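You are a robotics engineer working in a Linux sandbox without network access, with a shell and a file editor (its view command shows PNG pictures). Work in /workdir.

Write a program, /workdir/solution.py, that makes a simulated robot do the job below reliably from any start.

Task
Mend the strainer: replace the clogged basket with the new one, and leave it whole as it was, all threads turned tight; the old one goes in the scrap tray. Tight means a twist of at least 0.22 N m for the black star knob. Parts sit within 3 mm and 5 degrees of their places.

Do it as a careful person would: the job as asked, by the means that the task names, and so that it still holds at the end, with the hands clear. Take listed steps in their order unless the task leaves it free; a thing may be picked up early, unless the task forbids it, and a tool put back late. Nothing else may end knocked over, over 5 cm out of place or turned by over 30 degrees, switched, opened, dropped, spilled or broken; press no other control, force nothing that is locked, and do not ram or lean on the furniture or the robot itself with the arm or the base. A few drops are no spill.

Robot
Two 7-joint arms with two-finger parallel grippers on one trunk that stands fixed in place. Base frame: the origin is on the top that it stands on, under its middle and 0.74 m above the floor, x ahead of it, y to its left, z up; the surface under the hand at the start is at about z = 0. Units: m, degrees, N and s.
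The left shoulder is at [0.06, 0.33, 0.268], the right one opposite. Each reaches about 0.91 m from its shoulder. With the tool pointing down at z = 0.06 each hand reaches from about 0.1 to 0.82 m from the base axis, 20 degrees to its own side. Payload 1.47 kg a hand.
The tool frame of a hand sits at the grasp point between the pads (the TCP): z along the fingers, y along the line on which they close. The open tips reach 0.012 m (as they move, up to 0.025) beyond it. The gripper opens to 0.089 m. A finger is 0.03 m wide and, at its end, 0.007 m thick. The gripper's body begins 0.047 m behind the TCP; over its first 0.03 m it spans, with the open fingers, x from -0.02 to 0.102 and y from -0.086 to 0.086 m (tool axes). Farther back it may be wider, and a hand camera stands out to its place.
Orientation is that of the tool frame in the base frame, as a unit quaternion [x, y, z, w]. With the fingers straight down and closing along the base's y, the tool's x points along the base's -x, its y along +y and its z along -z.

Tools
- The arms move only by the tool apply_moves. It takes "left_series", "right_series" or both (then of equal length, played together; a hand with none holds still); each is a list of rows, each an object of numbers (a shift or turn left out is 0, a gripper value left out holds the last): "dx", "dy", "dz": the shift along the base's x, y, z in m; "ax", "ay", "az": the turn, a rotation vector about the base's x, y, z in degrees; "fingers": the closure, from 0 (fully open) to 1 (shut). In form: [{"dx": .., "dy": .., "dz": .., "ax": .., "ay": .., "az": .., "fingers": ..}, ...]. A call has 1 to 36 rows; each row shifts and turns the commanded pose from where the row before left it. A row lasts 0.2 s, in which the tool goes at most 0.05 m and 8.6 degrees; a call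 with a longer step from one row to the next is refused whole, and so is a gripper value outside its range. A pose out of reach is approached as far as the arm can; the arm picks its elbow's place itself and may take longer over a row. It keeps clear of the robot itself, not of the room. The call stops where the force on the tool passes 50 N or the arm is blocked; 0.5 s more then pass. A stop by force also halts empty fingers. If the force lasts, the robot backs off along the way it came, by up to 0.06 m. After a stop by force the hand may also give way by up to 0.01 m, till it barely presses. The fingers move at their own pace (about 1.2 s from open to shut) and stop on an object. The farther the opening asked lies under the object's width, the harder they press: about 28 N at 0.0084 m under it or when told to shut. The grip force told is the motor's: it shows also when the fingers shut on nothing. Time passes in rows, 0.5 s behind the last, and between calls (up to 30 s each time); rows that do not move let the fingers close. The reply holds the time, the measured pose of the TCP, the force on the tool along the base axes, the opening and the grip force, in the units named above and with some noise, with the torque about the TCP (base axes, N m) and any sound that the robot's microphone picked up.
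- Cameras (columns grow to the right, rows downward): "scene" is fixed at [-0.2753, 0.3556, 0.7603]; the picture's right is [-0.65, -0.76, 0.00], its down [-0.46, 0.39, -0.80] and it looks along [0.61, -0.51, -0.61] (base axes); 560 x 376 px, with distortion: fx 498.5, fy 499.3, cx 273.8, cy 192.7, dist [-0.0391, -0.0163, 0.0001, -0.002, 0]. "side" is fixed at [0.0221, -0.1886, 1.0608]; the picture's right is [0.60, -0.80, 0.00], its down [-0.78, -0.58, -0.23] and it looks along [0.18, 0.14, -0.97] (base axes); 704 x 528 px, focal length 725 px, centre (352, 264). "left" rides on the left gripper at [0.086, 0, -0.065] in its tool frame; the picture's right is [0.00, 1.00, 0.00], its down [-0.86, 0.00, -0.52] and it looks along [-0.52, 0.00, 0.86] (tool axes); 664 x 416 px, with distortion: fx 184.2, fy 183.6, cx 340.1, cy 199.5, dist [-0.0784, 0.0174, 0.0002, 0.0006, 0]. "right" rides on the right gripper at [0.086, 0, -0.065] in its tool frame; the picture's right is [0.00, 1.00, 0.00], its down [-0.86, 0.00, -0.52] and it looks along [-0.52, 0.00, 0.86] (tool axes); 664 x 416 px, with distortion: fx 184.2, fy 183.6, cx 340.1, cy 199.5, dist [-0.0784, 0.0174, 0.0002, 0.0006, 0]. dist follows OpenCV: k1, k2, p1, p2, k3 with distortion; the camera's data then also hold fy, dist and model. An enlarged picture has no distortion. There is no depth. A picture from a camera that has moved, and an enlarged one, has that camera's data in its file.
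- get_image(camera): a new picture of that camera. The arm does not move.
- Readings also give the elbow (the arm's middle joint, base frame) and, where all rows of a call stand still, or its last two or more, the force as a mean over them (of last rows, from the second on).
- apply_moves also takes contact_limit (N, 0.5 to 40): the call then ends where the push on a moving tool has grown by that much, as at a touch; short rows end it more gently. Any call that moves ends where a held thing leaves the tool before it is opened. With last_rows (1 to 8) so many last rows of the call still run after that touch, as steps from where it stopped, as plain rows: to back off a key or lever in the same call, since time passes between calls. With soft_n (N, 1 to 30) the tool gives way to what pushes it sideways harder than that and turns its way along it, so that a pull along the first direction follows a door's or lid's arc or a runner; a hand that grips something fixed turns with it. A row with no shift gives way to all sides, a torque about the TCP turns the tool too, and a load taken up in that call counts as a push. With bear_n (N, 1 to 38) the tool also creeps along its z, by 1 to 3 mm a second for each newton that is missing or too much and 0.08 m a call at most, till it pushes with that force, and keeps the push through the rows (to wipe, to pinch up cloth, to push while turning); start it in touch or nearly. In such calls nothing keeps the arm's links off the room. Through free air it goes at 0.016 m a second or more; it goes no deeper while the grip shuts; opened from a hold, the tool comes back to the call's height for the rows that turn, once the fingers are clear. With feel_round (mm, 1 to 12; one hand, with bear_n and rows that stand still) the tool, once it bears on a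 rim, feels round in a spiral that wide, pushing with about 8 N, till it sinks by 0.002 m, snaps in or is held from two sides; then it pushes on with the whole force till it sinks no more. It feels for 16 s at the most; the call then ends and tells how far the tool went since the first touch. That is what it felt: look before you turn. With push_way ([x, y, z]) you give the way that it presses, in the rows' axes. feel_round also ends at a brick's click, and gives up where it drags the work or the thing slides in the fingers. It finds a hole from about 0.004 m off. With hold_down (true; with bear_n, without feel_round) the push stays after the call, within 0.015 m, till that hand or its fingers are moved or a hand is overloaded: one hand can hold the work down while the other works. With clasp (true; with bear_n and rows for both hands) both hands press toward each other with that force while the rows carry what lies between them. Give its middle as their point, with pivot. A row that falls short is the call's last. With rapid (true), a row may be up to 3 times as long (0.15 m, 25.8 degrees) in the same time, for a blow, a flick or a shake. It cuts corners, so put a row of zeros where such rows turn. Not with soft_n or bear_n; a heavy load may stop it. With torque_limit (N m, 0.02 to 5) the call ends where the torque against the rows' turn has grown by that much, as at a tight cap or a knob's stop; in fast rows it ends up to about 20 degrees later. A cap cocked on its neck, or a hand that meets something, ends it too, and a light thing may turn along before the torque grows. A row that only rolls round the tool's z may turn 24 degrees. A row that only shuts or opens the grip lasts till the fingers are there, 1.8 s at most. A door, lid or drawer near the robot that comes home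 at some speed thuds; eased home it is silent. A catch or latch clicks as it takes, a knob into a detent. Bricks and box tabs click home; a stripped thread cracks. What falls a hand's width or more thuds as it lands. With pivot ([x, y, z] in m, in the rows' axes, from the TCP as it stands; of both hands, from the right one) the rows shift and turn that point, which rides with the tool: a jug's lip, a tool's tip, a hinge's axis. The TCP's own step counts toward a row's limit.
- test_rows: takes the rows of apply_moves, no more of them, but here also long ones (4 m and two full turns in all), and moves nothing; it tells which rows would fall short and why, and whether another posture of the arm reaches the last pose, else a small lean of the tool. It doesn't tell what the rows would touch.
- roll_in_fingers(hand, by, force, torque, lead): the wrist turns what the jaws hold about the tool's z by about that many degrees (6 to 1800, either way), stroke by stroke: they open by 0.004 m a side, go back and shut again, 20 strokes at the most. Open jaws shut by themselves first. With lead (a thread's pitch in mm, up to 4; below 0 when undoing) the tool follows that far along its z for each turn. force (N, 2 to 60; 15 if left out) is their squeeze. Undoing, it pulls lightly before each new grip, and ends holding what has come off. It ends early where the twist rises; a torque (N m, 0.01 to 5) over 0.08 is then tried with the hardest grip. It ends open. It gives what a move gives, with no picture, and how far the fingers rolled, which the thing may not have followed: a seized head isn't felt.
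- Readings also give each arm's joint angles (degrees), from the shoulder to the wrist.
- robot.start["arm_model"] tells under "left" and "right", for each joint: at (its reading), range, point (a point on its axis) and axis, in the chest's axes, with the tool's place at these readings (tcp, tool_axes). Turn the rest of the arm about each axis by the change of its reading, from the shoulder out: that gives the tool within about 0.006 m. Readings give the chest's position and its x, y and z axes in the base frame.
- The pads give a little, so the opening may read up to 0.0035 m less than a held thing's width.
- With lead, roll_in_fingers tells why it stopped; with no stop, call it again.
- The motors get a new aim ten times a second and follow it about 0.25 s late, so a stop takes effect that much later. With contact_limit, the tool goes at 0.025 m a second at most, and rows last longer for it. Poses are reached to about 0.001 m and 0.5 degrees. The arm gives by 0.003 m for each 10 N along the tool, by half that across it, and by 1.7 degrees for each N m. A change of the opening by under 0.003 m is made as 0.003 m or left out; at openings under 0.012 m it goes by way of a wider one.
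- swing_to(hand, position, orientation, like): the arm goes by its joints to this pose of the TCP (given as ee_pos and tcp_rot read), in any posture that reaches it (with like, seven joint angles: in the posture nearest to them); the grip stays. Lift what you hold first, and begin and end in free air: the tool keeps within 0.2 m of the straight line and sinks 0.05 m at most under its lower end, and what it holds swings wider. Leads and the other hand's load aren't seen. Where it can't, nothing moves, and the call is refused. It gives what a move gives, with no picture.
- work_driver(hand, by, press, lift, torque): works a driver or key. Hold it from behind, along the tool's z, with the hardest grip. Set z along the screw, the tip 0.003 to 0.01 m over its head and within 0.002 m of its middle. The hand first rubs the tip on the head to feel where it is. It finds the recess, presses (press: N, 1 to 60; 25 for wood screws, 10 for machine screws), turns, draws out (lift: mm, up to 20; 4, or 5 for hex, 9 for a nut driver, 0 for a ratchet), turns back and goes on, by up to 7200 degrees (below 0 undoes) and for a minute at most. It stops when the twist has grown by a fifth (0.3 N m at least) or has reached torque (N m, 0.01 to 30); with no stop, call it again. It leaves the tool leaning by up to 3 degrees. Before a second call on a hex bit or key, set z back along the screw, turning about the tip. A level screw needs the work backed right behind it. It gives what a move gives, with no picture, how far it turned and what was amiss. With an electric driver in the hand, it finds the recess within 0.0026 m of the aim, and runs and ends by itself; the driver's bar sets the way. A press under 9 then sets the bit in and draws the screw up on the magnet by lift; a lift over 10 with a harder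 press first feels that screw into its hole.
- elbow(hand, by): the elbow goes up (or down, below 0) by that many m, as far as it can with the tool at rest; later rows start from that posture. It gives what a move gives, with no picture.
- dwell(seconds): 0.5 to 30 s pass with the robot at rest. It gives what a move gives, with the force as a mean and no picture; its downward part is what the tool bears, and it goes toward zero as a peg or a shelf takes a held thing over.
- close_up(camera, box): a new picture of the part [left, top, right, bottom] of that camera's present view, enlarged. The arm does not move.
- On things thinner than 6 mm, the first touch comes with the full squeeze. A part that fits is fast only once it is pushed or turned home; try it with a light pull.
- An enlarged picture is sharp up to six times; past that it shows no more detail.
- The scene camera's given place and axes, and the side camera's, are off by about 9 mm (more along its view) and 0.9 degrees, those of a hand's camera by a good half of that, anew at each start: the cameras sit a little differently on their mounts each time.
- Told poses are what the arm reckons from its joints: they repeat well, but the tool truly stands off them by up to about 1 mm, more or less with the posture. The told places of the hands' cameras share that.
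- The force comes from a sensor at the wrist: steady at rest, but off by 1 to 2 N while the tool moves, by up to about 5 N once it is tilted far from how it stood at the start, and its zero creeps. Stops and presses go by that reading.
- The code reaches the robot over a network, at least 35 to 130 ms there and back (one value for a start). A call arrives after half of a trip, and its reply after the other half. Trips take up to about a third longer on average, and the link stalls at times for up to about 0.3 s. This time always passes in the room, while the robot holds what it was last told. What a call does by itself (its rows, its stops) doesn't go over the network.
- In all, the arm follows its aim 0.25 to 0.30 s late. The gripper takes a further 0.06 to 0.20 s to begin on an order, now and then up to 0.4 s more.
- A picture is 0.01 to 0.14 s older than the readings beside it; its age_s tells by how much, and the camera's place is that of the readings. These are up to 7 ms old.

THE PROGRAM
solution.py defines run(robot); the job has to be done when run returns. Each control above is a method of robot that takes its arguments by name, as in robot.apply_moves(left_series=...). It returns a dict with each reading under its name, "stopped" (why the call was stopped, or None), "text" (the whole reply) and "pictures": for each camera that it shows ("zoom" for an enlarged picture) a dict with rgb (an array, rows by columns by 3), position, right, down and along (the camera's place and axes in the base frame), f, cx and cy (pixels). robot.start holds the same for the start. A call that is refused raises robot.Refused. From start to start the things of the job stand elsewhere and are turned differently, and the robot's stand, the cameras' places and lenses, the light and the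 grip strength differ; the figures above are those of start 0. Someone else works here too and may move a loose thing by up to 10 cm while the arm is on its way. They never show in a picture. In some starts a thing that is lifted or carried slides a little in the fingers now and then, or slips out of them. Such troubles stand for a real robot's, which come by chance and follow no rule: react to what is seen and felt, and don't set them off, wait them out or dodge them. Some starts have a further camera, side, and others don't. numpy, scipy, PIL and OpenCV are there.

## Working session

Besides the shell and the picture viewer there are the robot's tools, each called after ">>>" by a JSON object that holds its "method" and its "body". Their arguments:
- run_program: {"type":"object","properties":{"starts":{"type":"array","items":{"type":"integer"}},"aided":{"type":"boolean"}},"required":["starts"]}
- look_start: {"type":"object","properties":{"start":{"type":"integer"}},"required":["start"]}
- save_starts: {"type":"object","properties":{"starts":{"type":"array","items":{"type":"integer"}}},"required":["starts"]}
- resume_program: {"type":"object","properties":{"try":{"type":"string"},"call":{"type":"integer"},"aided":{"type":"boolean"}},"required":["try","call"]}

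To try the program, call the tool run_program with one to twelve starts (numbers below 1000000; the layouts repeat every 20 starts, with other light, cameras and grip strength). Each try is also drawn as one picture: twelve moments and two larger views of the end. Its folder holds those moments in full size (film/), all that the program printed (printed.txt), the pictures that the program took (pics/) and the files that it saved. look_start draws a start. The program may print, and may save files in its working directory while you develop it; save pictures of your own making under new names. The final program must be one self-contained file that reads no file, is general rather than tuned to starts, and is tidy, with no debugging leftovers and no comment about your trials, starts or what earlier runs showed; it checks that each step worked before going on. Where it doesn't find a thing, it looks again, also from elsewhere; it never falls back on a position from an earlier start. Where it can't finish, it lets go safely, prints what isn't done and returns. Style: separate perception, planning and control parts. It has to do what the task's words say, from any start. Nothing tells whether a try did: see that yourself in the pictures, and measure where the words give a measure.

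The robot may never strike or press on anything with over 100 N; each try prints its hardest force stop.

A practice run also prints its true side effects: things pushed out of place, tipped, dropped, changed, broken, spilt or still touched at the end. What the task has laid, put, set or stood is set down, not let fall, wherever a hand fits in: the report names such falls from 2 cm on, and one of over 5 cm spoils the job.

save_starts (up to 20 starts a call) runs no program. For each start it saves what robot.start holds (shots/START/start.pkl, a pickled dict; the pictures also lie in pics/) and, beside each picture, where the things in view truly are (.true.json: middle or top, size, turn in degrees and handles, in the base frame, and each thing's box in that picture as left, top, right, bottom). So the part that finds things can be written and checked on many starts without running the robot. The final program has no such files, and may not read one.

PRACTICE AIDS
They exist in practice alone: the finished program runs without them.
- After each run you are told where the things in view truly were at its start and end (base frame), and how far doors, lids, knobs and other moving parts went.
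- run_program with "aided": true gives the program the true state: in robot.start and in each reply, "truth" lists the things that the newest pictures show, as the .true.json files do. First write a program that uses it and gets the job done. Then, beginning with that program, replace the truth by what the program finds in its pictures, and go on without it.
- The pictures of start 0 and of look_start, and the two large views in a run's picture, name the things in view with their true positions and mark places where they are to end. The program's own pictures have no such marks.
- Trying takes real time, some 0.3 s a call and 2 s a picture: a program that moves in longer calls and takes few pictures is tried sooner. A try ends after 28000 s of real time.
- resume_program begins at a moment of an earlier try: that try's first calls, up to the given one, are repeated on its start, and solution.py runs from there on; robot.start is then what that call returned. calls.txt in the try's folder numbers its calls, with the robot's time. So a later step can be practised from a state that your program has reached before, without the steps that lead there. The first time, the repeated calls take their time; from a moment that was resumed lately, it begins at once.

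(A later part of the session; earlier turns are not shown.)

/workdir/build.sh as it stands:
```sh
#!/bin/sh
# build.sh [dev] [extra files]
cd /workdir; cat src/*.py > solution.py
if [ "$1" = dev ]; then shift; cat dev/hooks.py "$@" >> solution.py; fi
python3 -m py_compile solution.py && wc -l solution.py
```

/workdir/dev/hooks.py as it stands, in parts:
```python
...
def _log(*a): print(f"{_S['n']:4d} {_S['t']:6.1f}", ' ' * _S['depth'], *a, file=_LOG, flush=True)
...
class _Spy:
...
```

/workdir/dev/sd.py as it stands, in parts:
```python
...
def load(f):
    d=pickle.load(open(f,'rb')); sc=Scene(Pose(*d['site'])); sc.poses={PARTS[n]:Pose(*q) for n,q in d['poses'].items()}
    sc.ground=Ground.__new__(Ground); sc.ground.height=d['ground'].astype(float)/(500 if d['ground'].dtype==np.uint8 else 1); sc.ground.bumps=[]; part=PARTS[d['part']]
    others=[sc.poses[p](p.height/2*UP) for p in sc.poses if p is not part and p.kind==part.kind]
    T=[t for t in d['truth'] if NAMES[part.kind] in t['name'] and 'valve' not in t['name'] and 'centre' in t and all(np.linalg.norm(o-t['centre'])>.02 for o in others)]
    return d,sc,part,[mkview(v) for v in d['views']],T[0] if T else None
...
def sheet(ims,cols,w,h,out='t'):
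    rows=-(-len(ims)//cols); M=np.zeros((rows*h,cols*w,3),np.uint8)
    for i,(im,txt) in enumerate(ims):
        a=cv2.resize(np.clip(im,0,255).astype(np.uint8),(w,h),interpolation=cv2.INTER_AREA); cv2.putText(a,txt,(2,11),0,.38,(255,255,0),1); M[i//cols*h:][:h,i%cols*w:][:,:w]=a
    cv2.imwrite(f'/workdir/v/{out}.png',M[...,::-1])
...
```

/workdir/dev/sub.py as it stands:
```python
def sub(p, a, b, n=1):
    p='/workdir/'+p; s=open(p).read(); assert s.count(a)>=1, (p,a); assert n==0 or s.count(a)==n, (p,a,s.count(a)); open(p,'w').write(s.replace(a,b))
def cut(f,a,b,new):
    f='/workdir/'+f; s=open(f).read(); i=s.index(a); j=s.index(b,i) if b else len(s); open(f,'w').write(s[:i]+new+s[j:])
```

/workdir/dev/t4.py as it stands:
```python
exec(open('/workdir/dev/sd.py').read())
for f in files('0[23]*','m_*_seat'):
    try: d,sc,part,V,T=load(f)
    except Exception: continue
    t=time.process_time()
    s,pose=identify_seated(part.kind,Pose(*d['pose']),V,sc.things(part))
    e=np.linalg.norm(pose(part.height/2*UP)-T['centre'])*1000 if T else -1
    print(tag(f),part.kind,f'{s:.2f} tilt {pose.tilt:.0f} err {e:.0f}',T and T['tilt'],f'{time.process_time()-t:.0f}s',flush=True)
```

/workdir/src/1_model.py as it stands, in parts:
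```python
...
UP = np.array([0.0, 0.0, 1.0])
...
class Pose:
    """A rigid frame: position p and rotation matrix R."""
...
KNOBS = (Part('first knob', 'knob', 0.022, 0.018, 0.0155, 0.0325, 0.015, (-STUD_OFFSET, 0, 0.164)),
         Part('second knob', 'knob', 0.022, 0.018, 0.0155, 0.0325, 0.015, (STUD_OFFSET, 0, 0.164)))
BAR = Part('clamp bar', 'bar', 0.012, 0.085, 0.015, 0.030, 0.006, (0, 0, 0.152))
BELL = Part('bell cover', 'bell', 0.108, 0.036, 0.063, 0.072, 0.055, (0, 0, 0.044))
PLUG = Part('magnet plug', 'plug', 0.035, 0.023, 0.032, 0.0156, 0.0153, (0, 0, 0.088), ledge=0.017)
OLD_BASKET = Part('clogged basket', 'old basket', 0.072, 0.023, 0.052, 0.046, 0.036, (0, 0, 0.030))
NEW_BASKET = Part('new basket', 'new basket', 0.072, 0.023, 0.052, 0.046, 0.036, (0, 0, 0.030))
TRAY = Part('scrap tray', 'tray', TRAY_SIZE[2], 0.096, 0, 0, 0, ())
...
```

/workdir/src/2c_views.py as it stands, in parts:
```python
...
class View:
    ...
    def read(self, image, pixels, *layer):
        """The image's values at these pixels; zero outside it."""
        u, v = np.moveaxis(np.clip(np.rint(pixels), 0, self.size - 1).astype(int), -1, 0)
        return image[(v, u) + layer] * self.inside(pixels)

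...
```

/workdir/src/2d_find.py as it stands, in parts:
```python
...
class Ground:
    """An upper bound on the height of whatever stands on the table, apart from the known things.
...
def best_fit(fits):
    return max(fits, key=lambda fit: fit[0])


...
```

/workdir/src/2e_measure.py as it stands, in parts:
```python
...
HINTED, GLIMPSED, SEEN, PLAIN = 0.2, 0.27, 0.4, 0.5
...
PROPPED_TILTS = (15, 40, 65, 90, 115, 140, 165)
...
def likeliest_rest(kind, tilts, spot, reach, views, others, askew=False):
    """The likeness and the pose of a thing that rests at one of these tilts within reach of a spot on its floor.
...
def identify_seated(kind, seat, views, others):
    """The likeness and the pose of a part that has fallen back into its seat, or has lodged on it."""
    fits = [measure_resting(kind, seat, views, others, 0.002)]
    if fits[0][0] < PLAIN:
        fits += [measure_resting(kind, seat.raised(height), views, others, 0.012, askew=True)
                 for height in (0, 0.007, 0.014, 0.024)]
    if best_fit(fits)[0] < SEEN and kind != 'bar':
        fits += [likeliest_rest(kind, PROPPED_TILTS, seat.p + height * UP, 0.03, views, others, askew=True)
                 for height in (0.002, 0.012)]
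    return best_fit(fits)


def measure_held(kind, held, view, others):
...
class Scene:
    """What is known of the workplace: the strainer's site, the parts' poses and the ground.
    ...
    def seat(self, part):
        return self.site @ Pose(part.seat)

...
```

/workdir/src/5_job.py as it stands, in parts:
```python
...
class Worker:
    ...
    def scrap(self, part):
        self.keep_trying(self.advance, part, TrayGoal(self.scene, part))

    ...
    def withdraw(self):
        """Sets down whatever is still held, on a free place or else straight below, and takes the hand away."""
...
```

```bash
cd /workdir && cat dev/sd.py; ls runs/032_start659 | head -50; grep -n "" runs/032_start659/log.txt | sed -n '/scrap/,$p' | head -70 | cut -c1-200
```

```text
import sys,glob,time,pickle,os
exec(''.join(open(f).read() for f in sorted(glob.glob('/workdir/src/[123]*.py'))),globals())
np.set_printoptions(precision=3,suppress=True,linewidth=200)
PARTS={p.name:p for p in (*KNOBS,BAR,BELL,PLUG,OLD_BASKET,NEW_BASKET,TRAY)}
NAMES={'knob':'knob','bar':'clamp bar','bell':'bell','plug':'plug','old basket':'clogged','new basket':'new basket','tray':'tray'}
def mkview(d):
    L=Lens(); L.mount=Pose(*d['mount']); L.table_colour=d['table']; return View(d['pic'],L,Pose(*d['tool']),d['gap'])
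def load(f):
    d=pickle.load(open(f,'rb')); sc=Scene(Pose(*d['site'])); sc.poses={PARTS[n]:Pose(*q) for n,q in d['poses'].items()}
    sc.ground=Ground.__new__(Ground); sc.ground.height=d['ground'].astype(float)/(500 if d['ground'].dtype==np.uint8 else 1); sc.ground.bumps=[]; part=PARTS[d['part']]
    others=[sc.poses[p](p.height/2*UP) for p in sc.poses if p is not part and p.kind==part.kind]
    T=[t for t in d['truth'] if NAMES[part.kind] in t['name'] and 'valve' not in t['name'] and 'centre' in t and all(np.linalg.norm(o-t['centre'])>.02 for o in others)]
    return d,sc,part,[mkview(v) for v in d['views']],T[0] if T else None
def files(pat='*',what='m_*'): return sorted(glob.glob(f'/workdir/runs/{pat}/{what}.pkl'),key=lambda f:(f.split('/')[-2],int(f.split('/')[-1][:-4].split('_')[1])))
def tag(f): return f.split('/')[-2].replace('_start','.')+'/'+f.split('/')[-1][:-4]
def sheet(ims,cols,w,h,out='t'):
    rows=-(-len(ims)//cols); M=np.zeros((rows*h,cols*w,3),np.uint8)
    for i,(im,txt) in enumerate(ims):
        a=cv2.resize(np.clip(im,0,255).astype(np.uint8),(w,h),interpolation=cv2.INTER_AREA); cv2.putText(a,txt,(2,11),0,.38,(255,255,0),1); M[i//cols*h:][:h,i%cols*w:][:,:w]=a
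    cv2.imwrite(f'/workdir/v/{out}.png',M[...,::-1])
import json
from PIL import Image
def raw(run,n):
    f=sorted(g for g in glob.glob(f'/workdir/runs/{run}/pics/*_*t.png'))
    L={'left':Lens(),'right':Lens()}; V=[]
    for g in f[:n]:
        j=json.load(open(g[:-3]+'json')); j['rgb']=np.array(Image.open(g).convert('RGB'))
        cam=Pose(j['position'],np.column_stack([j['right'],j['down'],j['along']]))
        tool=cam@Pose([.086,0,-.065],Rotation.from_matrix(np.array([[0,1,0],[-.857,0,-.515],[-.515,0,.857]]).T).as_matrix()).inverse()
        V.append(View(j,L['left' if 'left' in g else 'right'],tool,.089))
    return V
calls.txt
film
film.png
ground.png
log.txt
m_282_seat.pkl
m_287_new.pkl
m_297_id.pkl
m_302_new.pkl
m_310_id.pkl
m_324_id.pkl
m_329_new.pkl
m_334_new.pkl
m_344_id.pkl
m_354_id.pkl
m_376_new.pkl
m_385_id.pkl
m_388_end.pkl
m_393_end.pkl
m_425_rest.pkl
m_443_rest.pkl
m_460_rest.pkl
m_478_rest.pkl
m_627_new.pkl
m_637_id.pkl
m_642_end.pkl
m_647_end.pkl
pics
printed.txt
solution.py
165: 253  408.1  scrap clogged basket
166: 253  408.1   fetch clogged basket TrayGoal
167: 253  408.1      grips left 0.2s [(0.2, 0, 0), (0.3, -90, 0), (0.3, 90, 0)]
168: 257  414.1      at left [0.3619 0.2045 0.2206] yaw -0 lean -0 cost 0.2 j 16 9 64 e -0
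169: 258  414.1      rest old basket 0.56 [0.3611 0.2048 0.0301] yaw 44 tilt 0 err [ 1.1 -0.2  0.1] ttilt 0
170: 258  414.1      grips left 0.2s [(0.2, 0, 0), (0.3, -90, 0), (0.3, 90, 0)]
171: 262  417.4      at left [0.3607 0.2046 0.2212] yaw 0 lean -0 cost 0.2 j 16 9 64 e -0
172: 263  424.3       felt False dz -1.3 [ 0.4 -0.3 -0.3]
173: 264  424.3       rest old basket 0.74 [0.3609 0.2046 0.03  ] yaw 43 tilt 0 err [ 0.9 -0.4 -0. ] ttilt 0
174: 265  426.4      gap 0.0443
175: 265  426.4   set_down TrayGoal
176: 267  428.5        . apply_moves stopped in row 7 (left hand): the held thing left the tool; the commanded pose is now the measured one | 
177: 267  428.5      !! Lost the clogged basket was not where it should be
178: 272  433.5   search clogged basket
179: 276  438.7      at left [0.3618 0.2053 0.2994] yaw -92 lean 0 cost 0.1 j -1 -0 77 e 0
180: 281  445.1      at left [0.3614 0.2053 0.2997] yaw 47 lean -0 cost 0.1 j 22 12 78 e -1
181: 282  445.1      seated old basket 0.19 [0.3759 0.2168 0.0546] yaw 45 tilt 1 err [-0.  15.4 17.6] ttilt 52
182: 286  450.5      at left [0.3603 0.2043 0.2997] yaw -22 lean -0 cost 0.0 j 10 5 78 e -0
183: 287  450.5      new [[0.156, -0.108]] truth [([0.376, 0.202, 0.073], 52)]
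184: 287  450.5      cand old basket 0.2s [(0.36, [0.154, -0.084], 0), (0.34, [0.405, 0.197], 0), (0.34, [0.195, -0.039], 0)]
185: 291  456.9      at left [ 0.1555 -0.1078  0.2992] yaw -148 lean -0 cost 0.1 j 31 4 74 e -0
186: 296  463.3      at left [ 0.1554 -0.1077  0.2999] yaw -8 lean 0 cost 0.1 j 40 5 74 e -0
187: 297  463.3      identify old basket 4s 0.34 [ 0.1442 -0.125   0.0223] yaw 96 tilt 89 err [-255.8 -300.2  -50.3] ttilt 52
188: 301  473.1      at left [0.3599 0.2047 0.2998] yaw 107 lean 0 cost 0.3 j 16 9 78 e -0
189: 302  473.1      new [[0.432, 0.16], [0.16, -0.119], [-0.029, -0.139]] truth [([0.376, 0.202, 0.073], 52)]
190: 302  473.1      cand old basket 0.2s [(0.34, [0.102, -0.028], 0), (0.31, [0.387, 0.362], 0), (0.28, [0.181, -0.009], 0)]
191: 306  481.3      at left [0.4318 0.1603 0.3004] yaw -95 lean 0 cost 0.1 j -7 -1 74 e -0
192: 309  486.2      at left [0.432  0.1602 0.2999] yaw 45 lean -0 cost 0.1 j 7 2 74 e -0
193: 310  486.2      identify old basket 0s 0.00 [0.4317 0.1601 0.    ] yaw 0 tilt 0 err [ 55.7 -41.9 -37. ] ttilt 52
194: 314  492.2      at left [ 0.1602 -0.1201  0.3001] yaw 57 lean -0 cost 0.3 j 40 3 74 e -0
195: 318  497.6      at left [ 0.1603 -0.1191  0.2999] yaw -77 lean -0 cost 0.4 j 35 3 75 e -0
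196: 323  503.9      at left [ 0.1607 -0.1189  0.3005] yaw 148 lean -0 cost 0.7 j 31 2 74 e -0
197: 324  503.9      identify old basket 5s 0.22 [ 0.1237 -0.1076  0.072 ] yaw -179 tilt 180 err [-252.3 -309.6  -37. ] ttilt 52
198: 328  514.4      at left [0.3608 0.2038 0.3001] yaw -153 lean -0 cost 0.3 j -1 -0 77 e -0
199: 329  514.4      new [] truth [([0.376, 0.202, 0.073], 52)]
200: 329  514.4      cand old basket 0.2s [(0.21, [0.405, 0.197], 0), (0.16, [0.379, 0.242], 0), (0.14, [0.394, 0.475], 0)]
201: 333  519.1      at left [0.5311 0.2048 0.2992] yaw -93 lean 0 cost 2.2 j 0 0 75 e -0
202: 334  519.1      new [] truth [([0.376, 0.202, 0.073], 52)]
203: 334  519.1      cand old basket 0.2s [(0.14, [0.427, 0.13], 0), (0.13, [0.596, 0.04], 0), (0.11, [0.629, 0.107], 0)]
204: 338  523.5      at left [0.3611 0.2049 0.2992] yaw -93 lean 0 cost 0.1 j 4 2 77 e -0
205: 343  529.9      at left [0.3611 0.2044 0.2996] yaw 47 lean -0 cost 0.1 j 28 15 80 e -1
206: 344  529.9      identify old basket 1s 0.00 [0.3616 0.2047 0.008 ] yaw 0 tilt 0 err [-14.4   2.7 -29. ] ttilt 52
207: 348  538.8      at left [ 0.1281 -0.0415  0.2987] yaw -150 lean -0 cost 0.4 j 30 12 76 e -1
208: 353  545.2      at left [ 0.1281 -0.0418  0.2997] yaw -10 lean 0 cost 0.1 j 51 28 82 e -4
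209: 354  545.2      identify old basket 5s 0.43 [ 0.091 -0.073  0.027] yaw -85 tilt 90 err [-259.6 -300.5  -46. ] ttilt 52
210: 354  545.2  put_on new basket
211: 354  545.2   fetch new basket SeatGoal
212: 354  545.2      grips left 0.1s [(0.1, -105, 0), (0.2, 0, 0), (0.2, -120, 0)]
213: 358  555.7      at left [ 0.3029 -0.028   0.1212] yaw 0 lean 0 cost 0.2 j 73 -10 45 e -0
214: 359  555.7      rest new basket 0.70 [ 0.3016 -0.0286 -0.    ] yaw -0 tilt 0 err [ 0.6 -0.6 -0. ] ttilt 0
215: 359  555.7      grips left 0.1s [(0.1, -105, 0), (0.2, 0, 0), (0.2, -120, 0)]
216: 363  559.0      at left [ 0.3012 -0.0283  0.1158] yaw -0 lean 0 cost 0.2 j 72 -11 45 e -0
217: 364  562.1       felt False dz -0.4 [ 0.4 -0.4 -0.1]
218: 365  562.1       rest new basket 0.65 [ 0.3019 -0.0288 -0.    ] yaw -0 tilt 0 err [ 0.9 -0.8 -0. ] ttilt 0
219: 366  564.1      gap 0.0446
220: 366  564.1   set_down SeatGoal
221: 368  566.3        . apply_moves stopped in row 9 (left hand): the held thing left the tool; the commanded pose is now the measured one | 
222: 368  566.3      !! Lost the new basket was not where it should be
223: 371  569.8   search new basket
224: 375  574.0      at left [0.3257 0.0146 0.2999] yaw -50 lean 0 cost 0.0 j 44 14 76 e -1
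225: 376  574.0      new [[0.285, 0.084], [0.18, -0.09]] truth [([0.285, 0.071, 0.023], 90)]
226: 376  574.0      cand new basket 0.9s [(0.31, [0.296, 0.048], 0), (0.31, [0.037, 0.273], 0), (0.29, [0.701, 0.198], 0)]
227: 380  579.7      at left [0.2854 0.0835 0.2998] yaw -117 lean -0 cost 0.1 j 25 13 78 e -1
228: 384  585.4      at left [0.2855 0.0837 0.3002] yaw 22 lean -0 cost 0.1 j 46 32 88 e -6
229: 385  585.4      identify new basket 5s 0.46 [0.2848 0.1069 0.0217] yaw -35 tilt 90 err [ 1.  -0.1 -1.1] ttilt 90
230: 387  594.3      at left [ 0.2901 -0.0552  0.2998] yaw -95 lean -0 cost 0.1 j 57 10 75 e -0
231: 388  594.3      hollow -0.216 facing 0.45
232: 392  602.2      at left [0.322  0.1973 0.3002] yaw 106 lean 0 cost 1.3 j 42 35 96 e -8
233: 393  602.2      hollow 0.267 facing 0.43
234: 393  602.2   fetch new basket SeatGoal
```

```bash
cd /workdir && cat src/1_model.py src/2b_models.py
```

```text
"""Replace the clogged basket of the coolant strainer.

The strainer is taken apart (knobs, bar, bell, plug), the clogged basket goes in the scrap tray,
and the strainer is built up again round the new basket, as its leaflet shows.

Parts of this file: geometry and dimensions, perception, planning, control, the job.
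Lengths are in m, angles in degrees, and poses in the robot's base frame unless noted.
"""
from collections import Counter, defaultdict
from contextlib import suppress
from dataclasses import dataclass
from functools import cache, cached_property, partial
from itertools import product

import cv2
import numpy as np
from scipy import ndimage
from scipy.spatial.transform import Rotation

# ----------------------------------------------------------------------------------------------
# Geometry
# ----------------------------------------------------------------------------------------------

UP = np.array([0.0, 0.0, 1.0])


def wrap(angle, period=360):
    return (angle + period / 2) % period - period / 2


def heading(vector):
    return np.degrees(np.arctan2(vector[1], vector[0]))


def toward(angle):
    return np.array([np.cos(np.radians(angle)), np.sin(np.radians(angle)), 0.0])


def turn(rotation_vector):
    return Rotation.from_rotvec(rotation_vector, degrees=True).as_matrix()


def turn_between(start, end):
    return Rotation.from_matrix(end @ start.T).as_rotvec(degrees=True)


def swing(start, end):
    """The rotation vector of the smallest turn that takes one unit vector to another."""
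    axis = np.cross(start, end)
    size = np.linalg.norm(axis)
    return axis * np.degrees(np.arctan2(size, start @ end)) / max(size, 1e-9)


def level_distance(a, b):
    return float(np.hypot(a[0] - b[0], a[1] - b[1]))


class Pose:
    """A rigid frame: position p and rotation matrix R."""

    def __init__(self, p=(0, 0, 0), R=None):
        self.p = np.array(p, float)
        self.R = np.eye(3) if R is None else R

    def __matmul__(self, other):
        return Pose(self.p + self.R @ other.p, self.R @ other.R)

    def __call__(self, points):
        return np.asarray(points) @ self.R.T + self.p

    def inverse(self):
        return Pose(-self.R.T @ self.p, self.R.T)

    def shifted(self, shift):
        return Pose(self.p + shift, self.R)

    def raised(self, height):
        return self.shifted(height * UP)

    def at_height(self, z):
        return self.raised(z - self.p[2])

    @property
    def axis(self):
        return self.R[:, 2]

    @property
    def yaw(self):
        return heading(self.R[:, 0])

    @property
    def lean(self):
        return np.degrees(np.arctan2(self.R[2, 0], -self.R[2, 2]))

    @property
    def tilt(self):
        return np.degrees(np.arccos(np.clip(self.R[2, 2], -1, 1)))


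def upright(position, yaw=0.0):
    return Pose(position, turn(yaw * UP))


def tool_pose(position, yaw, lean=0.0):
    """Fingers down, camera side towards yaw; a positive lean points the fingers that way too."""
    return Pose(position, turn(yaw * UP) @ turn([0, -lean, 0]) @ np.diag([1.0, -1.0, -1.0]))


# ----------------------------------------------------------------------------------------------
# Dimensions
# ----------------------------------------------------------------------------------------------

STUD_OFFSET = 0.064
STUD_TOP = 0.177
THREAD_PITCH = 0.00125
THREAD_START = 0.172
BASE_SIZE = (0.1837, 0.1095, 0.008)
TRAY_SIZE = (0.15, 0.12, 0.04)
TRAY_FLOOR = 0.004
FULL_GAP = 0.089
PAD_MIDDLE = 0.012
SHOULDERS = {'left': np.array([0.06, 0.33, 0.268]), 'right': np.array([0.06, -0.33, 0.268])}


def finger_tip(gap):
    """How far the finger tips reach beyond the TCP at this opening."""
    return float(np.interp(gap, [0.035, 0.055, 0.072, FULL_GAP], [0.025, 0.0223, 0.0185, 0.012]))


@dataclass(frozen=True)
class Part:
    """A loose part. Its frame stands at the middle of its foot, with z along its axis.

    It is gripped at the height grip when it stands, with the finger tips over the height ledge,
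    and at the height waist when it has fallen.
    """
    name: str
    kind: str
    height: float
    radius: float
    grip: float
    grip_width: float
    waist: float
    seat: tuple
    ledge: float = 0.0


KNOBS = (Part('first knob', 'knob', 0.022, 0.018, 0.0155, 0.0325, 0.015, (-STUD_OFFSET, 0, 0.164)),
         Part('second knob', 'knob', 0.022, 0.018, 0.0155, 0.0325, 0.015, (STUD_OFFSET, 0, 0.164)))
BAR = Part('clamp bar', 'bar', 0.012, 0.085, 0.015, 0.030, 0.006, (0, 0, 0.152))
BELL = Part('bell cover', 'bell', 0.108, 0.036, 0.063, 0.072, 0.055, (0, 0, 0.044))
PLUG = Part('magnet plug', 'plug', 0.035, 0.023, 0.032, 0.0156, 0.0153, (0, 0, 0.088), ledge=0.017)
OLD_BASKET = Part('clogged basket', 'old basket', 0.072, 0.023, 0.052, 0.046, 0.036, (0, 0, 0.030))
NEW_BASKET = Part('new basket', 'new basket', 0.072, 0.023, 0.052, 0.046, 0.036, (0, 0, 0.030))
TRAY = Part('scrap tray', 'tray', TRAY_SIZE[2], 0.096, 0, 0, 0, ())

ROUND_KINDS = ('bell', 'plug', 'old basket', 'new basket')
FALLEN_TILTS = {'knob': (55, 90, 180), 'plug': (73, 131, 180), 'bell': (90,), 'old basket': (90, 180),
                'new basket': (90, 180)}


class Trouble(Exception):
    """The job can't go on."""


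class Setback(Exception):
    """A step didn't work and may be tried again."""


class Halted(Setback):
    """A move ended short of its aim."""


class NoWay(Setback):
    """The robot found no way for a swing."""


class Lost(Setback):
    """A part isn't where it was thought to be."""

    def __init__(self, part):
        super().__init__(f'the {part.name} was not where it should be')
        self.part = part


def knob_solids(at):
    core = [(0, 0.009, BLACK), (0.01456, 0.009, BLACK), (0.01456, 0.022, SHEEN), (0.00423, 0.022, HOLE), (0, 0.022)]
    hub = [(0, 0, HOLE), (0.00423, 0, BRIGHT), (0.0113, 0, BRIGHT), (0.0113, 0.009, ANY), (0, 0.009)]
    lobes = [drum(0.0055, 0.009, 0.021, BLACK, at @ Pose(0.01315 * toward(a))) for a in range(0, 360, 60)]
    return [Solid(hub, at), Solid(core, at), *lobes]


def bar_solids(at):
    holes = [drum(0.0048, -1e-4, 0.0121, HOLE, at @ Pose([x, 0, 0])) for x in (-STUD_OFFSET, STUD_OFFSET)]
    return [block(0.1677, 0.030, 0, 0.012, YELLOW, at), *holes]


def bell_solids(at):
    body = [(0, 0, HOLE), (0.032, 0, GREY), (0.036, 0, GREY), (0.036, 0.080, GREY), (0.0336, 0.0874, ANY), (0, 0.0888)]
    return [Solid(body, at), drum(0.0131, 0.0883, 0.108, GREY, at)]


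def plug_solids(at):
    handle = [(0, 0.015, RED), (0.0079, 0.015, RED), (0.0079, 0.0332, RED), (0.0073, 0.0345, RED),
              (0.0061, 0.035, RED), (0, 0.035)]
    return [drum(0.0186, 0, 0.013, BLACK, at), drum(0.0227, 0.013, 0.0177, GREY, at), Solid(handle, at)]


def basket_solids(at, wall, bottom):
    return [Solid([(0, 0, bottom), (0.023, 0, bottom), (0.023, 0.008, wall), (0.023, 0.072, ANY),
                   (0.021, 0.072, HOLE), (0, 0.072)], at)]


def base_solids():
    solids = [block(*BASE_SIZE[:2], 0, BASE_SIZE[2], BLUE), drum(0.0393, 0.008, 0.044, ANY)]
    for side in (-1, 1):
        stud = Pose([side * STUD_OFFSET, 0, 0])
        solids += [drum(0.0074, 0.008, 0.152, ANY, stud), drum(0.004, 0.152, STUD_TOP, ANY, stud),
                   drum(0.0105, 0.039, 0.068, ANY, Pose([0, 0, 0.025], turn([90 * side, 0, 0]))),
                   *[drum(0.00575, 0.008, 0.014, ANY, Pose([side * 0.0782, y, 0])) for y in (-0.041, 0.041)]]
    return solids


SOLIDS = {'knob': knob_solids, 'bar': bar_solids, 'bell': bell_solids, 'plug': plug_solids,
          'old basket': partial(basket_solids, wall=BROWN, bottom=BROWN),
          'new basket': partial(basket_solids, wall=MESH, bottom=SMOOTH)}

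# A thing's telling colour, the height at which it shows, and how far off it may be seen in a search.
MARKS = {'knob': (BLACK, 0.015, 0.02), 'bar': (YELLOW, 0.006, 0.012), 'bell': (GREY, 0.09, 0.03),
         'plug': (RED, 0.02, 0.03), 'old basket': (BROWN, 0.04, 0.02), 'new basket': (MESH, 0.06, 0.025),
         'tray': (RED, 0.02, 0.002), 'strainer': (YELLOW, 0.164, 0.012)}


@cache
def shape_of(kind):
    if kind == 'tray':
        return Shape(block(*TRAY_SIZE[:2], 0, TRAY_SIZE[2], RED))
    if kind == 'tray walls':
        length, width, height = TRAY_SIZE
        return Shape(block(length, width, -0.001, TRAY_FLOOR, RED),
                     *[block(0.006, span, 0, height, RED, upright((across / 2 - 0.003) * toward(angle), angle))
                       for angle, (across, span) in zip(range(0, 360, 90), [(length, width), (width, length)] * 2)])
    if kind == 'strainer':
        return Shape(base_solids()[0], bar_solids(Pose(BAR.seat))[0], drum(0.036, 0.008, 0.13, ANY),
                     *[drum(0.017, 0.173, 0.186, BLACK, Pose(knob.seat * (1 - UP))) for knob in KNOBS])
    return Shape(*SOLIDS[kind](Pose()))


@cache
def strainer_shape(parts):
    """The strainer's base with these parts in their seats."""
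    return Shape(*base_solids(), *[solid for part in parts for solid in SOLIDS[part.kind](Pose(part.seat))])


@cache
def hand_shape(gap):
    tip = finger_tip(gap)
    solids = [block(0.06, 0.19, -0.11, -0.044, ANY)]
    for side in (-1, 1):
        solids += [block(0.033, 0.013, -0.03, tip + 0.002, ANY, Pose([0, side * (gap / 2 + 0.006), 0])),
                   block(0.036, 0.04, -0.05, tip - 0.035, ANY, Pose([0, side * (gap / 2 + 0.022), 0]))]
    return Shape(*solids)
```

```bash
cd /workdir && python3 - <<'E'
exec(open('/workdir/dev/sub.py').read())
sub('src/2e_measure.py','''    if best_fit(fits)[0] < SEEN and kind != 'bar':
        fits += [likeliest_rest(kind, PROPPED_TILTS, seat.p + height * UP, 0.03, views, others, askew=True)
                 for height in (0.002, 0.012)]
    return best_fit(fits)
''','''    if best_fit(fits)[0] < SEEN and kind != 'bar':
        lodged = [likeliest_rest(kind, PROPPED_TILTS[:4], seat.p + height * UP, 0.03, views, others, askew=True)
                  for height in (0.002, 0.012)]
        fits += [fit for fit in lodged if fit[0] > SEEN]
    return best_fit(fits)
''')
E
cat > dev/resume.py <<'E'


# ---- dev: resume from a saved scene ----
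def _resume(robot):
    import pickle
    d = pickle.load(open(_PKL, 'rb'))
    P = {p.name: p for p in (*KNOBS, BAR, BELL, PLUG, OLD_BASKET, NEW_BASKET, TRAY)}
    robot.start = robot.get_image(camera=_SIDE)
    robot.start['pictures'] = {s: robot.start['pictures'][_SIDE] for s in ('left', 'right')}
    w = Worker(robot)
    sc = w.scene = Scene(Pose(*d['site'])); sc.poses = {P[n]: Pose(*q) for n, q in d['poses'].items()}
    sc.ground = Ground.__new__(Ground); sc.ground.height = d['ground'].astype(float) / 500; sc.ground.bumps = []
    w.main = _SIDE; w.arm = w.arms[_SIDE]; w.arm.calibrated = True
    v = d['views'][0]; w.arm.lens.mount = Pose(*v['mount'])
    for a in w.arms.values(): a.lens.table_colour = v['table']
    _plan(w, P)
def run(robot):
    try: _resume(_Spy(robot))
    except Exception as e: _log(_tb.format_exc()); print("CRASH", repr(e)[:100])
    finally: _log('END')
E
cat > /tmp/r659.py <<'E'
_PKL = '/workdir/runs/032_start659/m_282_seat.pkl'; _SIDE = 'left'
def _plan(w, P):
    w.missing.append(OLD_BASKET)
    w.scrap(OLD_BASKET)
    w.withdraw()
E
sed -n 1,140p src/2d_find.py | grep -n "class Ground" -A45 | head -80; sed -n 268,276p runs/032_start659/calls.txt | cut -c1-160
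OMP_NUM_THREADS=1 timeout 500 python3 dev/t4.py
```

```text
56:class Ground:
57-    """An upper bound on the height of whatever stands on the table, apart from the known things.
58-
59-    Space through which a camera saw the table is empty, and so is all above it.
60-    The tool poses on the way to which the hand met something are kept as bumps.
61-    """
62-    CELL = 0.005
63-    CORNER = np.array([-0.35, -0.85])
64-    SIZE = (300, 340)
65-    LEVELS = np.arange(20) * 0.014
66-
67-    def __init__(self, views, site, known):
68-        spots = self.CORNER + lattice(*[np.arange(0, n, 2) + 1 for n in self.SIZE]) * self.CELL
69-        points = np.dstack([spots[:, None].repeat(len(self.LEVELS), 1), self.LEVELS + np.zeros((len(spots), 1))])
70-        seeds = ring_round(site)
71-        empty = np.any([view.read(table_pixels(view, seeds), view.project(points)) for view in views], axis=0)
72-        heights = np.cumprod(~empty, axis=1).sum(axis=1) * self.LEVELS[1]
73-        self.height = np.kron(heights.reshape(self.SIZE[0] // 2, -1), np.ones((2, 2)))
74-        self.bumps = []
75-        self.clear(known)
76-
77-    def bare_from(self, spots, eye):
78-        """Whether the table was bare at each spot, with nothing standing between it and the eye."""
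79-        rays = spots[:, None] + np.linspace(0, 0.9, 24)[:, None] * (eye - spots)[:, None]
80-        return np.all(self.height[self.cells(rays)] <= rays[..., 2], axis=1)
81-
82-    def clear(self, known):
83-        covered = ndimage.binary_fill_holes(self.relief(known) > 0)
84-        self.height[ndimage.distance_transform_edt(~covered) * self.CELL < 0.025] = 0
85-        self.height = ndimage.grey_opening(self.height, 5)
86-
87-    def block(self, shape, pose):
88-        self.height = np.maximum(self.height, self.relief([(shape, pose)]))
89-
90-    def cells(self, points):
91-        index = np.floor((np.asarray(points)[..., :2] - self.CORNER) / self.CELL).astype(int)
92-        return tuple(np.moveaxis(np.clip(index, 0, np.array(self.SIZE) - 1), -1, 0))
93-
94-    def relief(self, things):
95-        """The height map of these (shape, pose) pairs alone."""
96-        relief = np.zeros(self.SIZE)
97-        for shape, pose in things:
98-            for solid in shape.solids:
99-                points = pose(solid.edges[:, :3])
100-                hull = cv2.convexHull(np.column_stack(self.cells(points)[::-1]).astype(np.int32))
101-                relief = np.maximum(relief, cv2.fillConvexPoly(np.zeros(self.SIZE), hull, points[:, 2].max()))
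268 429.6 s apply_moves
269 430.8 s apply_moves
270 432.0 s apply_moves
271 432.8 s apply_moves
272 433.5 s apply_moves
273 433.6 s test_rows
274 437.2 s apply_moves
275 437.9 s apply_moves
276 438.7 s apply_moves
021.305/m_317_seat new basket 0.52 tilt 0 err 1 0 0s
021.307/m_231_seat bell 0.82 tilt 0 err 2 0 0s
021.317/m_204_seat bar 0.87 tilt 0 err 0 0 0s
022.406/m_316_seat old basket 0.53 tilt 0 err 1 0 0s
022.412/m_381_seat new basket 0.52 tilt 0 err 1 0 0s
023.501/m_588_seat knob 0.13 tilt 2 err 173 0 11s
023.502/m_281_seat new basket 0.54 tilt 0 err 222 90 0s
023.502/m_310_seat new basket 0.25 tilt 0 err 238 90 3s
023.502/m_718_seat new basket 0.26 tilt 3 err 140 90 3s
023.502/m_821_seat new basket 0.26 tilt 1 err 165 90 3s
023.502/m_904_seat new basket 0.26 tilt 5 err 166 90 3s
023.505/m_322_seat knob 0.17 tilt 3 err 335 90 11s
023.506/m_959_seat new basket 0.55 tilt 0 err 118 0 0s
023.506/m_983_seat new basket 0.55 tilt 0 err 118 0 0s
023.510/m_449_seat new basket 0.53 tilt 0 err 233 91 0s
023.510/m_467_seat new basket 0.52 tilt 0 err 233 91 0s
023.510/m_549_seat knob 0.06 tilt 2 err 396 90 10s
023.510/m_646_seat plug 0.22 tilt 4 err 1113 74 9s
023.510/m_775_seat plug 0.23 tilt 5 err -1 None 9s
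023.510/m_804_seat plug 0.23 tilt 4 err -1 None 9s
023.510/m_832_seat plug 0.22 tilt 4 err -1 None 9s
023.510/m_890_seat plug 0.23 tilt 3 err -1 None 9s
023.510/m_919_seat plug 0.24 tilt 4 err -1 None 9s
023.510/m_1043_seat plug 0.23 tilt 5 err -1 None 9s
023.510/m_1072_seat plug 0.23 tilt 3 err -1 None 9s
023.510/m_1101_seat plug 0.22 tilt 5 err -1 None 8s
023.510/m_1157_seat plug 0.23 tilt 4 err -1 None 8s
023.510/m_1187_seat plug 0.23 tilt 4 err -1 None 8s
023.513/m_1002_seat knob 0.04 tilt 1 err 303 180 11s
023.514/m_353_seat knob 0.21 tilt 4 err 209 55 11s
023.514/m_460_seat bell 0.09 tilt 2 err 846 90 11s
023.514/m_976_seat new basket 0.44 tilt 3 err 287 90 1s
023.518/m_200_seat bar 0.82 tilt 0 err 1 0 0s
024.500/m_298_seat new basket 0.53 tilt 0 err 178 90 0s
024.500/m_326_seat new basket 0.48 tilt 2 err 180 90 1s
024.500/m_846_seat new basket 0.29 tilt 5 err 180 69 3s
024.500/m_1208_seat new basket 0.24 tilt 3 err 167 69 3s
024.506/m_327_seat new basket 0.55 tilt 0 err 355 90 0s
024.506/m_352_seat new basket 0.46 tilt 2 err 357 90 1s
024.506/m_675_seat new basket 0.46 tilt 3 err 260 180 1s
024.506/m_703_seat new basket 0.45 tilt 3 err 260 180 1s
024.506/m_732_seat new basket 0.55 tilt 0 err 259 180 0s
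024.513/m_520_seat new basket 0.54 tilt 0 err 552 90 0s
024.513/m_546_seat new basket 0.54 tilt 0 err 552 90 0s
024.523/m_644_seat new basket 0.53 tilt 0 err 1098 0 0s
024.531/m_298_seat new basket 0.53 tilt 0 err 457 90 0s
024.531/m_320_seat new basket 0.45 tilt 2 err 457 90 1s
024.537/m_285_seat new basket 0.53 tilt 0 err 179 90 0s
024.537/m_307_seat new basket 0.54 tilt 0 err 179 90 0s
024.537/m_543_seat new basket 0.24 tilt 2 err 126 90 3s
025.500/m_339_seat new basket 0.51 tilt 0 err 1 0 0s
025.521/m_427_seat new basket 0.51 tilt 0 err 2 0 0s
025.524/m_284_seat old basket 0.53 tilt 0 err 1 0 0s
026.555/m_278_seat old basket 0.53 tilt 0 err 1 0 0s
028.563/m_231_seat bell 0.85 tilt 0 err 1 0 0s
028.575/m_231_seat bell 0.84 tilt 0 err 1 0 0s
029.591/m_410_seat bar 0.00 tilt 2 err 348 0 3s
030.623/m_400_seat new basket 0.25 tilt 2 err 253 0 6s
032.659/m_282_seat old basket 0.47 tilt 61 err 3 52 7s
```

```bash
cd /workdir && cat > /tmp/v1.py <<'E'
exec(open('/workdir/dev/sd.py').read())
ims=[]
for f in ['023_start502/m_281_seat','023_start502/m_310_seat','024_start500/m_298_seat','024_start513/m_520_seat','023_start506/m_959_seat','024_start506/m_675_seat','025_start500/m_339_seat','030_start623/m_400_seat']:
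    d,sc,part,V,T=load(f'/workdir/runs/{f}.pkl')
    print(f,[(t['name'],t['centre']) for t in d['truth'] if 'basket' in t['name']], sc.site.p)
    ims.append((d['views'][0]['pic']['rgb'],f))
sheet(ims,4,330,208)
E
OMP_NUM_THREADS=1 python3 /tmp/v1.py
```

```text
023_start502/m_281_seat [('new basket', [0.117, -0.001, 0.023]), ('clogged basket', [0.31, -0.1, 0.066])] [ 0.311 -0.1    0.   ]
023_start502/m_310_seat [('new basket', [0.117, -0.001, 0.023]), ('clogged basket', [0.162, -0.136, 0.023])] [ 0.311 -0.1    0.   ]
024_start500/m_298_seat [('new basket', [0.295, -0.082, 0.023]), ('clogged basket', [0.148, 0.008, 0.066])] [0.148 0.008 0.   ]
024_start513/m_520_seat [('new basket', [1.044, 0.09, 0.023]), ('clogged basket', [0.5, 0.01, 0.066])] [0.5  0.01 0.  ]
023_start506/m_959_seat [('new basket', [0.231, 0.084, 0.036]), ('clogged basket', [0.148, 0.006, 0.066])] [0.148 0.006 0.   ]
024_start506/m_675_seat [('new basket', [0.372, 0.13, 0.036]), ('clogged basket', [0.147, 0.006, 0.066])] [0.148 0.007 0.   ]
025_start500/m_339_seat [('new basket', [0.149, 0.007, 0.066])] [0.148 0.008 0.   ]
030_start623/m_400_seat [('new basket', [0.101, -0.238, 0.036]), ('clogged basket', [0.302, -0.419, 0.04])] [ 0.259 -0.049  0.   ]
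```

View /workdir/v/t.png

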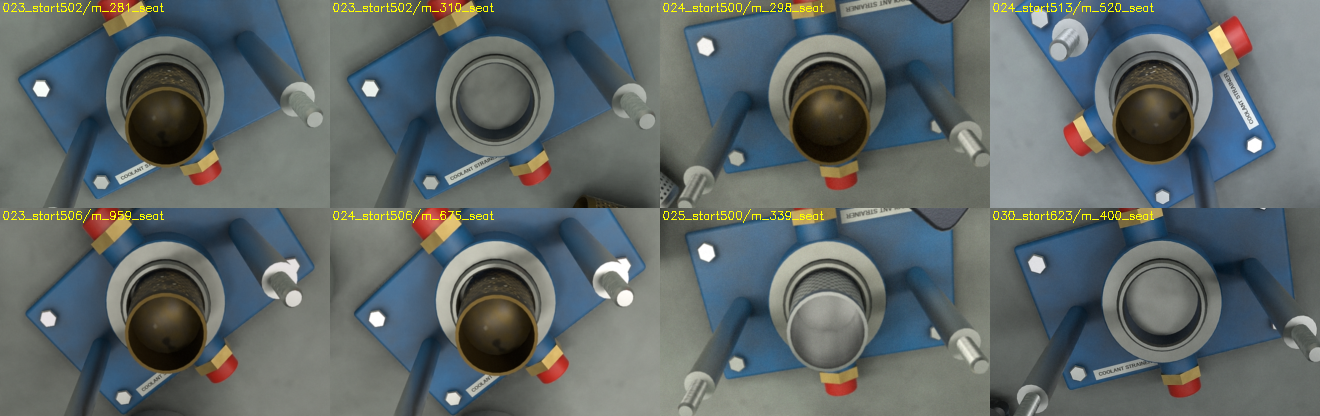

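```bash
cd /workdir && ./build.sh dev dev/resume.py /tmp/r659.py
```

```text
2337 solution.py
```

>>> {"method": "resume_program", "body": {"try": "032_start659", "call": 272, "aided": true}}

```text
start 659: the program ran to its end; ended at 434 s after 1 calls; force stops 0; side effects: none; picture: runs/036_start659/film.png
truly, at the start (base frame, m): new basket middle [0.301, -0.028, 0.036], turned -168.0 degrees; bell cover middle [0.361, 0.205, 0.098], turned -135.0 degrees; yellow clamp bar middle [0.361, 0.205, 0.158], turned -135.0 degrees; black star knob middle [0.406, 0.25, 0.175], turned -135.0 degrees; black star knob middle [0.315, 0.16, 0.175], turned -135.0 degrees; scrap tray top [0.134, -0.05, 0.004], turned -135.0 degrees; red-plugged valve body middle [0.399, 0.506, 0.027], turned -122.0 degrees; leaflet middle [0.669, 0.021, 0.133], turned -121.0 degrees
truly, at the end (base frame, m): new basket middle [0.301, -0.028, 0.036], turned -168.0 degrees; magnet plug middle [0.389, 0.374, 0.018], turned -75.0 degrees; bell cover middle [0.404, 0.05, 0.054], turned -165.0 degrees; yellow clamp bar middle [0.544, 0.446, 0.006], turned -150.0 degrees; black star knob middle [0.501, 0.318, 0.011], turned 69.0 degrees; black star knob middle [0.247, 0.064, 0.011], turned -110.0 degrees; clogged basket middle [0.376, 0.202, 0.073], turned -123.0 degrees; scrap tray top [0.134, -0.05, 0.004], turned -135.0 degrees; red-plugged valve body middle [0.399, 0.506, 0.027], turned -122.0 degrees; leaflet middle [0.669, 0.021, 0.133], turned -121.0 degrees; scrap tray middle [0.134, -0.05, 0.02], turned -135.0 degrees
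CRASH KeyError('left_ee_pos')
```

```bash
cd /workdir && python3 - <<'E'
exec(open('/workdir/dev/sub.py').read())
sub('dev/resume.py','''    robot.start = robot.get_image(camera=_SIDE)
    robot.start['pictures'] = {s: robot.start['pictures'][_SIDE] for s in ('left', 'right')}
''','''    pic = robot.get_image(camera=_SIDE)['pictures'][_SIDE]
    robot.start = dict(robot.dwell(seconds=0.5)); print([k for k in robot.start])
    robot.start['pictures'] = {s: pic for s in ('left', 'right')}
''')
E
./build.sh dev dev/resume.py /tmp/r659.py; tail -12 runs/036_start659/log.txt
```

```text
2338 solution.py
  File "solution.py", line 1611, in as_view
    return View(picture, self.lens, self.tool, self.gap)
                                    ^^^^^^^^^
  File "solution.py", line 1600, in tool
    return Pose(self.reading('ee_pos'), Rotation.from_quat(self.reading('tcp_rot')).as_matrix())
                ~~~~~~~~~~~~^^^^^^^^^^
  File "solution.py", line 1596, in reading
    return np.array(self.reply[f'{self.side}_{name}'], float)
                    ~~~~~~~~~~^^^^^^^^^^^^^^^^^^^^^^^
KeyError: 'left_ee_pos'

   1    0.0  END
```

>>> {"method": "resume_program", "body": {"try": "032_start659", "call": 272, "aided": true}}

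```text
start 659: the program ran to its end; ended at 517 s after 69 calls; force stops 0; side effects: none; picture: runs/037_start659/film.png
truly, at the start (base frame, m): new basket middle [0.301, -0.028, 0.036], turned -168.0 degrees; bell cover middle [0.361, 0.205, 0.098], turned -135.0 degrees; yellow clamp bar middle [0.361, 0.205, 0.158], turned -135.0 degrees; black star knob middle [0.406, 0.25, 0.175], turned -135.0 degrees; black star knob middle [0.315, 0.16, 0.175], turned -135.0 degrees; scrap tray top [0.134, -0.05, 0.004], turned -135.0 degrees; red-plugged valve body middle [0.399, 0.506, 0.027], turned -122.0 degrees; leaflet middle [0.669, 0.021, 0.133], turned -121.0 degrees
truly, at the end (base frame, m): new basket middle [0.301, -0.028, 0.036], turned -168.0 degrees; magnet plug middle [0.389, 0.374, 0.018], turned -75.0 degrees; bell cover middle [0.404, 0.05, 0.054], turned -165.0 degrees; yellow clamp bar middle [0.544, 0.446, 0.006], turned -150.0 degrees; black star knob middle [0.501, 0.318, 0.011], turned 69.0 degrees; black star knob middle [0.247, 0.064, 0.011], turned -110.0 degrees; clogged basket middle [0.376, 0.202, 0.073], turned -123.0 degrees; scrap tray top [0.134, -0.05, 0.004], turned -135.0 degrees; leaflet middle [0.669, 0.021, 0.133], turned -121.0 degrees; scrap tray middle [0.134, -0.05, 0.02], turned -135.0 degrees; red-plugged valve body middle [0.399, 0.506, 0.027], turned -122.0 degrees
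['stopped', 'text', 'clock', 'left_ee_pos', 'left_tcp_rot', 'left_wrist_force', 'left_mean force', 'left_torque', 'left_finger_gap', 'left_gripper_force', 'left_joint angles', 'left_elbow', 'right_ee_pos', 'right_tcp_rot', 'right_wrist_force', 'right_mean force', 'right_torque', 'right_finger_gap', 'right_gripper_force', 'right_joint angles', 'right_elbow', 'chest position', 'chest axes', 'truth', 'pictures']
CRASH Trouble('the strainer could not be measured')
```

```bash
cd /workdir && cut -c1-220 runs/037_start659/log.txt
```

```text
   2  434.6  scrap clogged basket
   2  434.6   search clogged basket
   6  439.9      at left [0.3613 0.2045 0.2997] yaw -93 lean -0 cost 0.1 j -1 -0 77 e -0
  11  446.4      at left [0.3612 0.2049 0.3008] yaw 47 lean -0 cost 0.1 j 22 12 78 e -1
  12  446.4      seated old basket 0.45 [0.3453 0.2058 0.0585] yaw -13 tilt 62 err [ 0.7 -0.7  2.4] ttilt 52
  12  446.4   fetch clogged basket TrayGoal
  12  446.4      grips left 0.4s [(4.7, -8, -30), (7.3, -8, -15), (8.1, -8, 0)]
  16  459.7      at left [0.3797 0.2014 0.2241] yaw -9 lean -30 cost 4.7 j 17 5 93 e -0
  17  459.7      rest old basket 0.57 [0.3463 0.2101 0.0564] yaw -19 tilt 58 err [0.1 1.3 2.4] ttilt 52
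  17  459.7      grips left 0.4s [(4.5, -13, -15), (4.9, -13, -30), (8.9, -13, 0)]
  21  463.6      at left [0.378  0.2036 0.2242] yaw -13 lean -15 cost 4.5 j 17 5 79 e -0
  22  467.9         . apply_moves stopped in row 19 (left hand): the force on the tool changed by as much as was asked; the commanded pose now l | 
  22  467.9       felt True dz 79.6 [ 0.3 -2.4  1.5]
  23  467.9       rest old basket 0.39 [0.3462 0.2    0.0558] yaw -8 tilt 57 err [ 0.4 -3.2  2.4] ttilt 52
  23  467.9     !! Setback the hand met something on its way to the clogged basket
  27  471.9   fetch clogged basket TrayGoal
  27  471.9      grips right 0.4s [(9.3, 167, 30), (10.6, -13, -15), (11.0, 167, 15)]
  27  471.9    go_home
  31  476.8       at left [0.3752 0.2011 0.4202] yaw -13 lean -15 cost 0.0 j 16 4 111 e -0
  34  483.8    calibrate
  38  490.5       at right [0.3618 0.2052 0.3003] yaw -49 lean 0 cost 0.4 j 35 -19 87 e -1
  44  496.2       at right [0.3616 0.2044 0.3005] yaw 61 lean -0 cost 0.2 j 53 -30 90 e -2
  50  502.0       at right [0.3618 0.2041 0.2995] yaw 171 lean -0 cost 0.4 j 69 -43 96 e -4
  52  502.0       calib 0.00 [0.3406 0.1837 0.    ] yaw 35 tilt 0 [ -0.1  10.9 -18. ] err [-203.4 -262.3  152. ] ttilt 0
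  56  505.8       at right [0.3403 0.1838 0.3004] yaw -169 lean -0 cost 0.3 j 78 -44 93 e -5
  62  511.6       at right [0.3406 0.1842 0.299 ] yaw 81 lean 0 cost 0.0 j 60 -29 87 e -2
  67  516.5       at right [0.3409 0.1838 0.3001] yaw -29 lean -0 cost 0.2 j 40 -17 84 e -1
  69  516.5       calib 0.00 [0.3196 0.1627 0.    ] yaw 25 tilt 0 [  0.1  10.9 -17.9] err [-224.4 -283.3  152. ] ttilt 0
  69  516.5     !! Trouble the strainer could not be measured
  69  516.5  Traceback (most recent call last):
  File "solution.py", line 2331, in run
    try: _resume(_Spy(robot))
         ~~~~~~~^^^^^^^^^^^^^
  File "solution.py", line 2329, in _resume
    _plan(w, P)
    ~~~~~^^^^^^
  File "solution.py", line 2337, in _plan
    w.scrap(OLD_BASKET)
    ~~~~~~~^^^^^^^^^^^^
  File "solution.py", line 2282, in g
    try: r = f(self, *a, **k)
             ~^^^^^^^^^^^^^^^
  File "solution.py", line 2162, in scrap
    self.keep_trying(self.advance, part, TrayGoal(self.scene, part))
    ~~~~~~~~~~~~~~~~^^^^^^^^^^^^^^^^^^^^^^^^^^^^^^^^^^^^^^^^^^^^^^^^
  File "solution.py", line 1800, in keep_trying
    if step(*arguments):
       ~~~~^^^^^^^^^^^^
  File "solution.py", line 2069, in advance
    self.fetch(part, goal)
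    ~~~~~~~~~~^^^^^^^^^^^^
  File "solution.py", line 2282, in g
    try: r = f(self, *a, **k)
             ~^^^^^^^^^^^^^^^
  File "solution.py", line 1976, in fetch
    self.engage(side)
    ~~~~~~~~~~~^^^^^^
  File "solution.py", line 1779, in engage
    self.calibrate()
    ~~~~~~~~~~~~~~^^
  File "solution.py", line 2282, in g
    try: r = f(self, *a, **k)
             ~^^^^^^^^^^^^^^^
  File "solution.py", line 1868, in calibrate
    raise Trouble('the strainer could not be measured')
<run_path>.Trouble: the strainer could not be measured

  69  516.5  END
```

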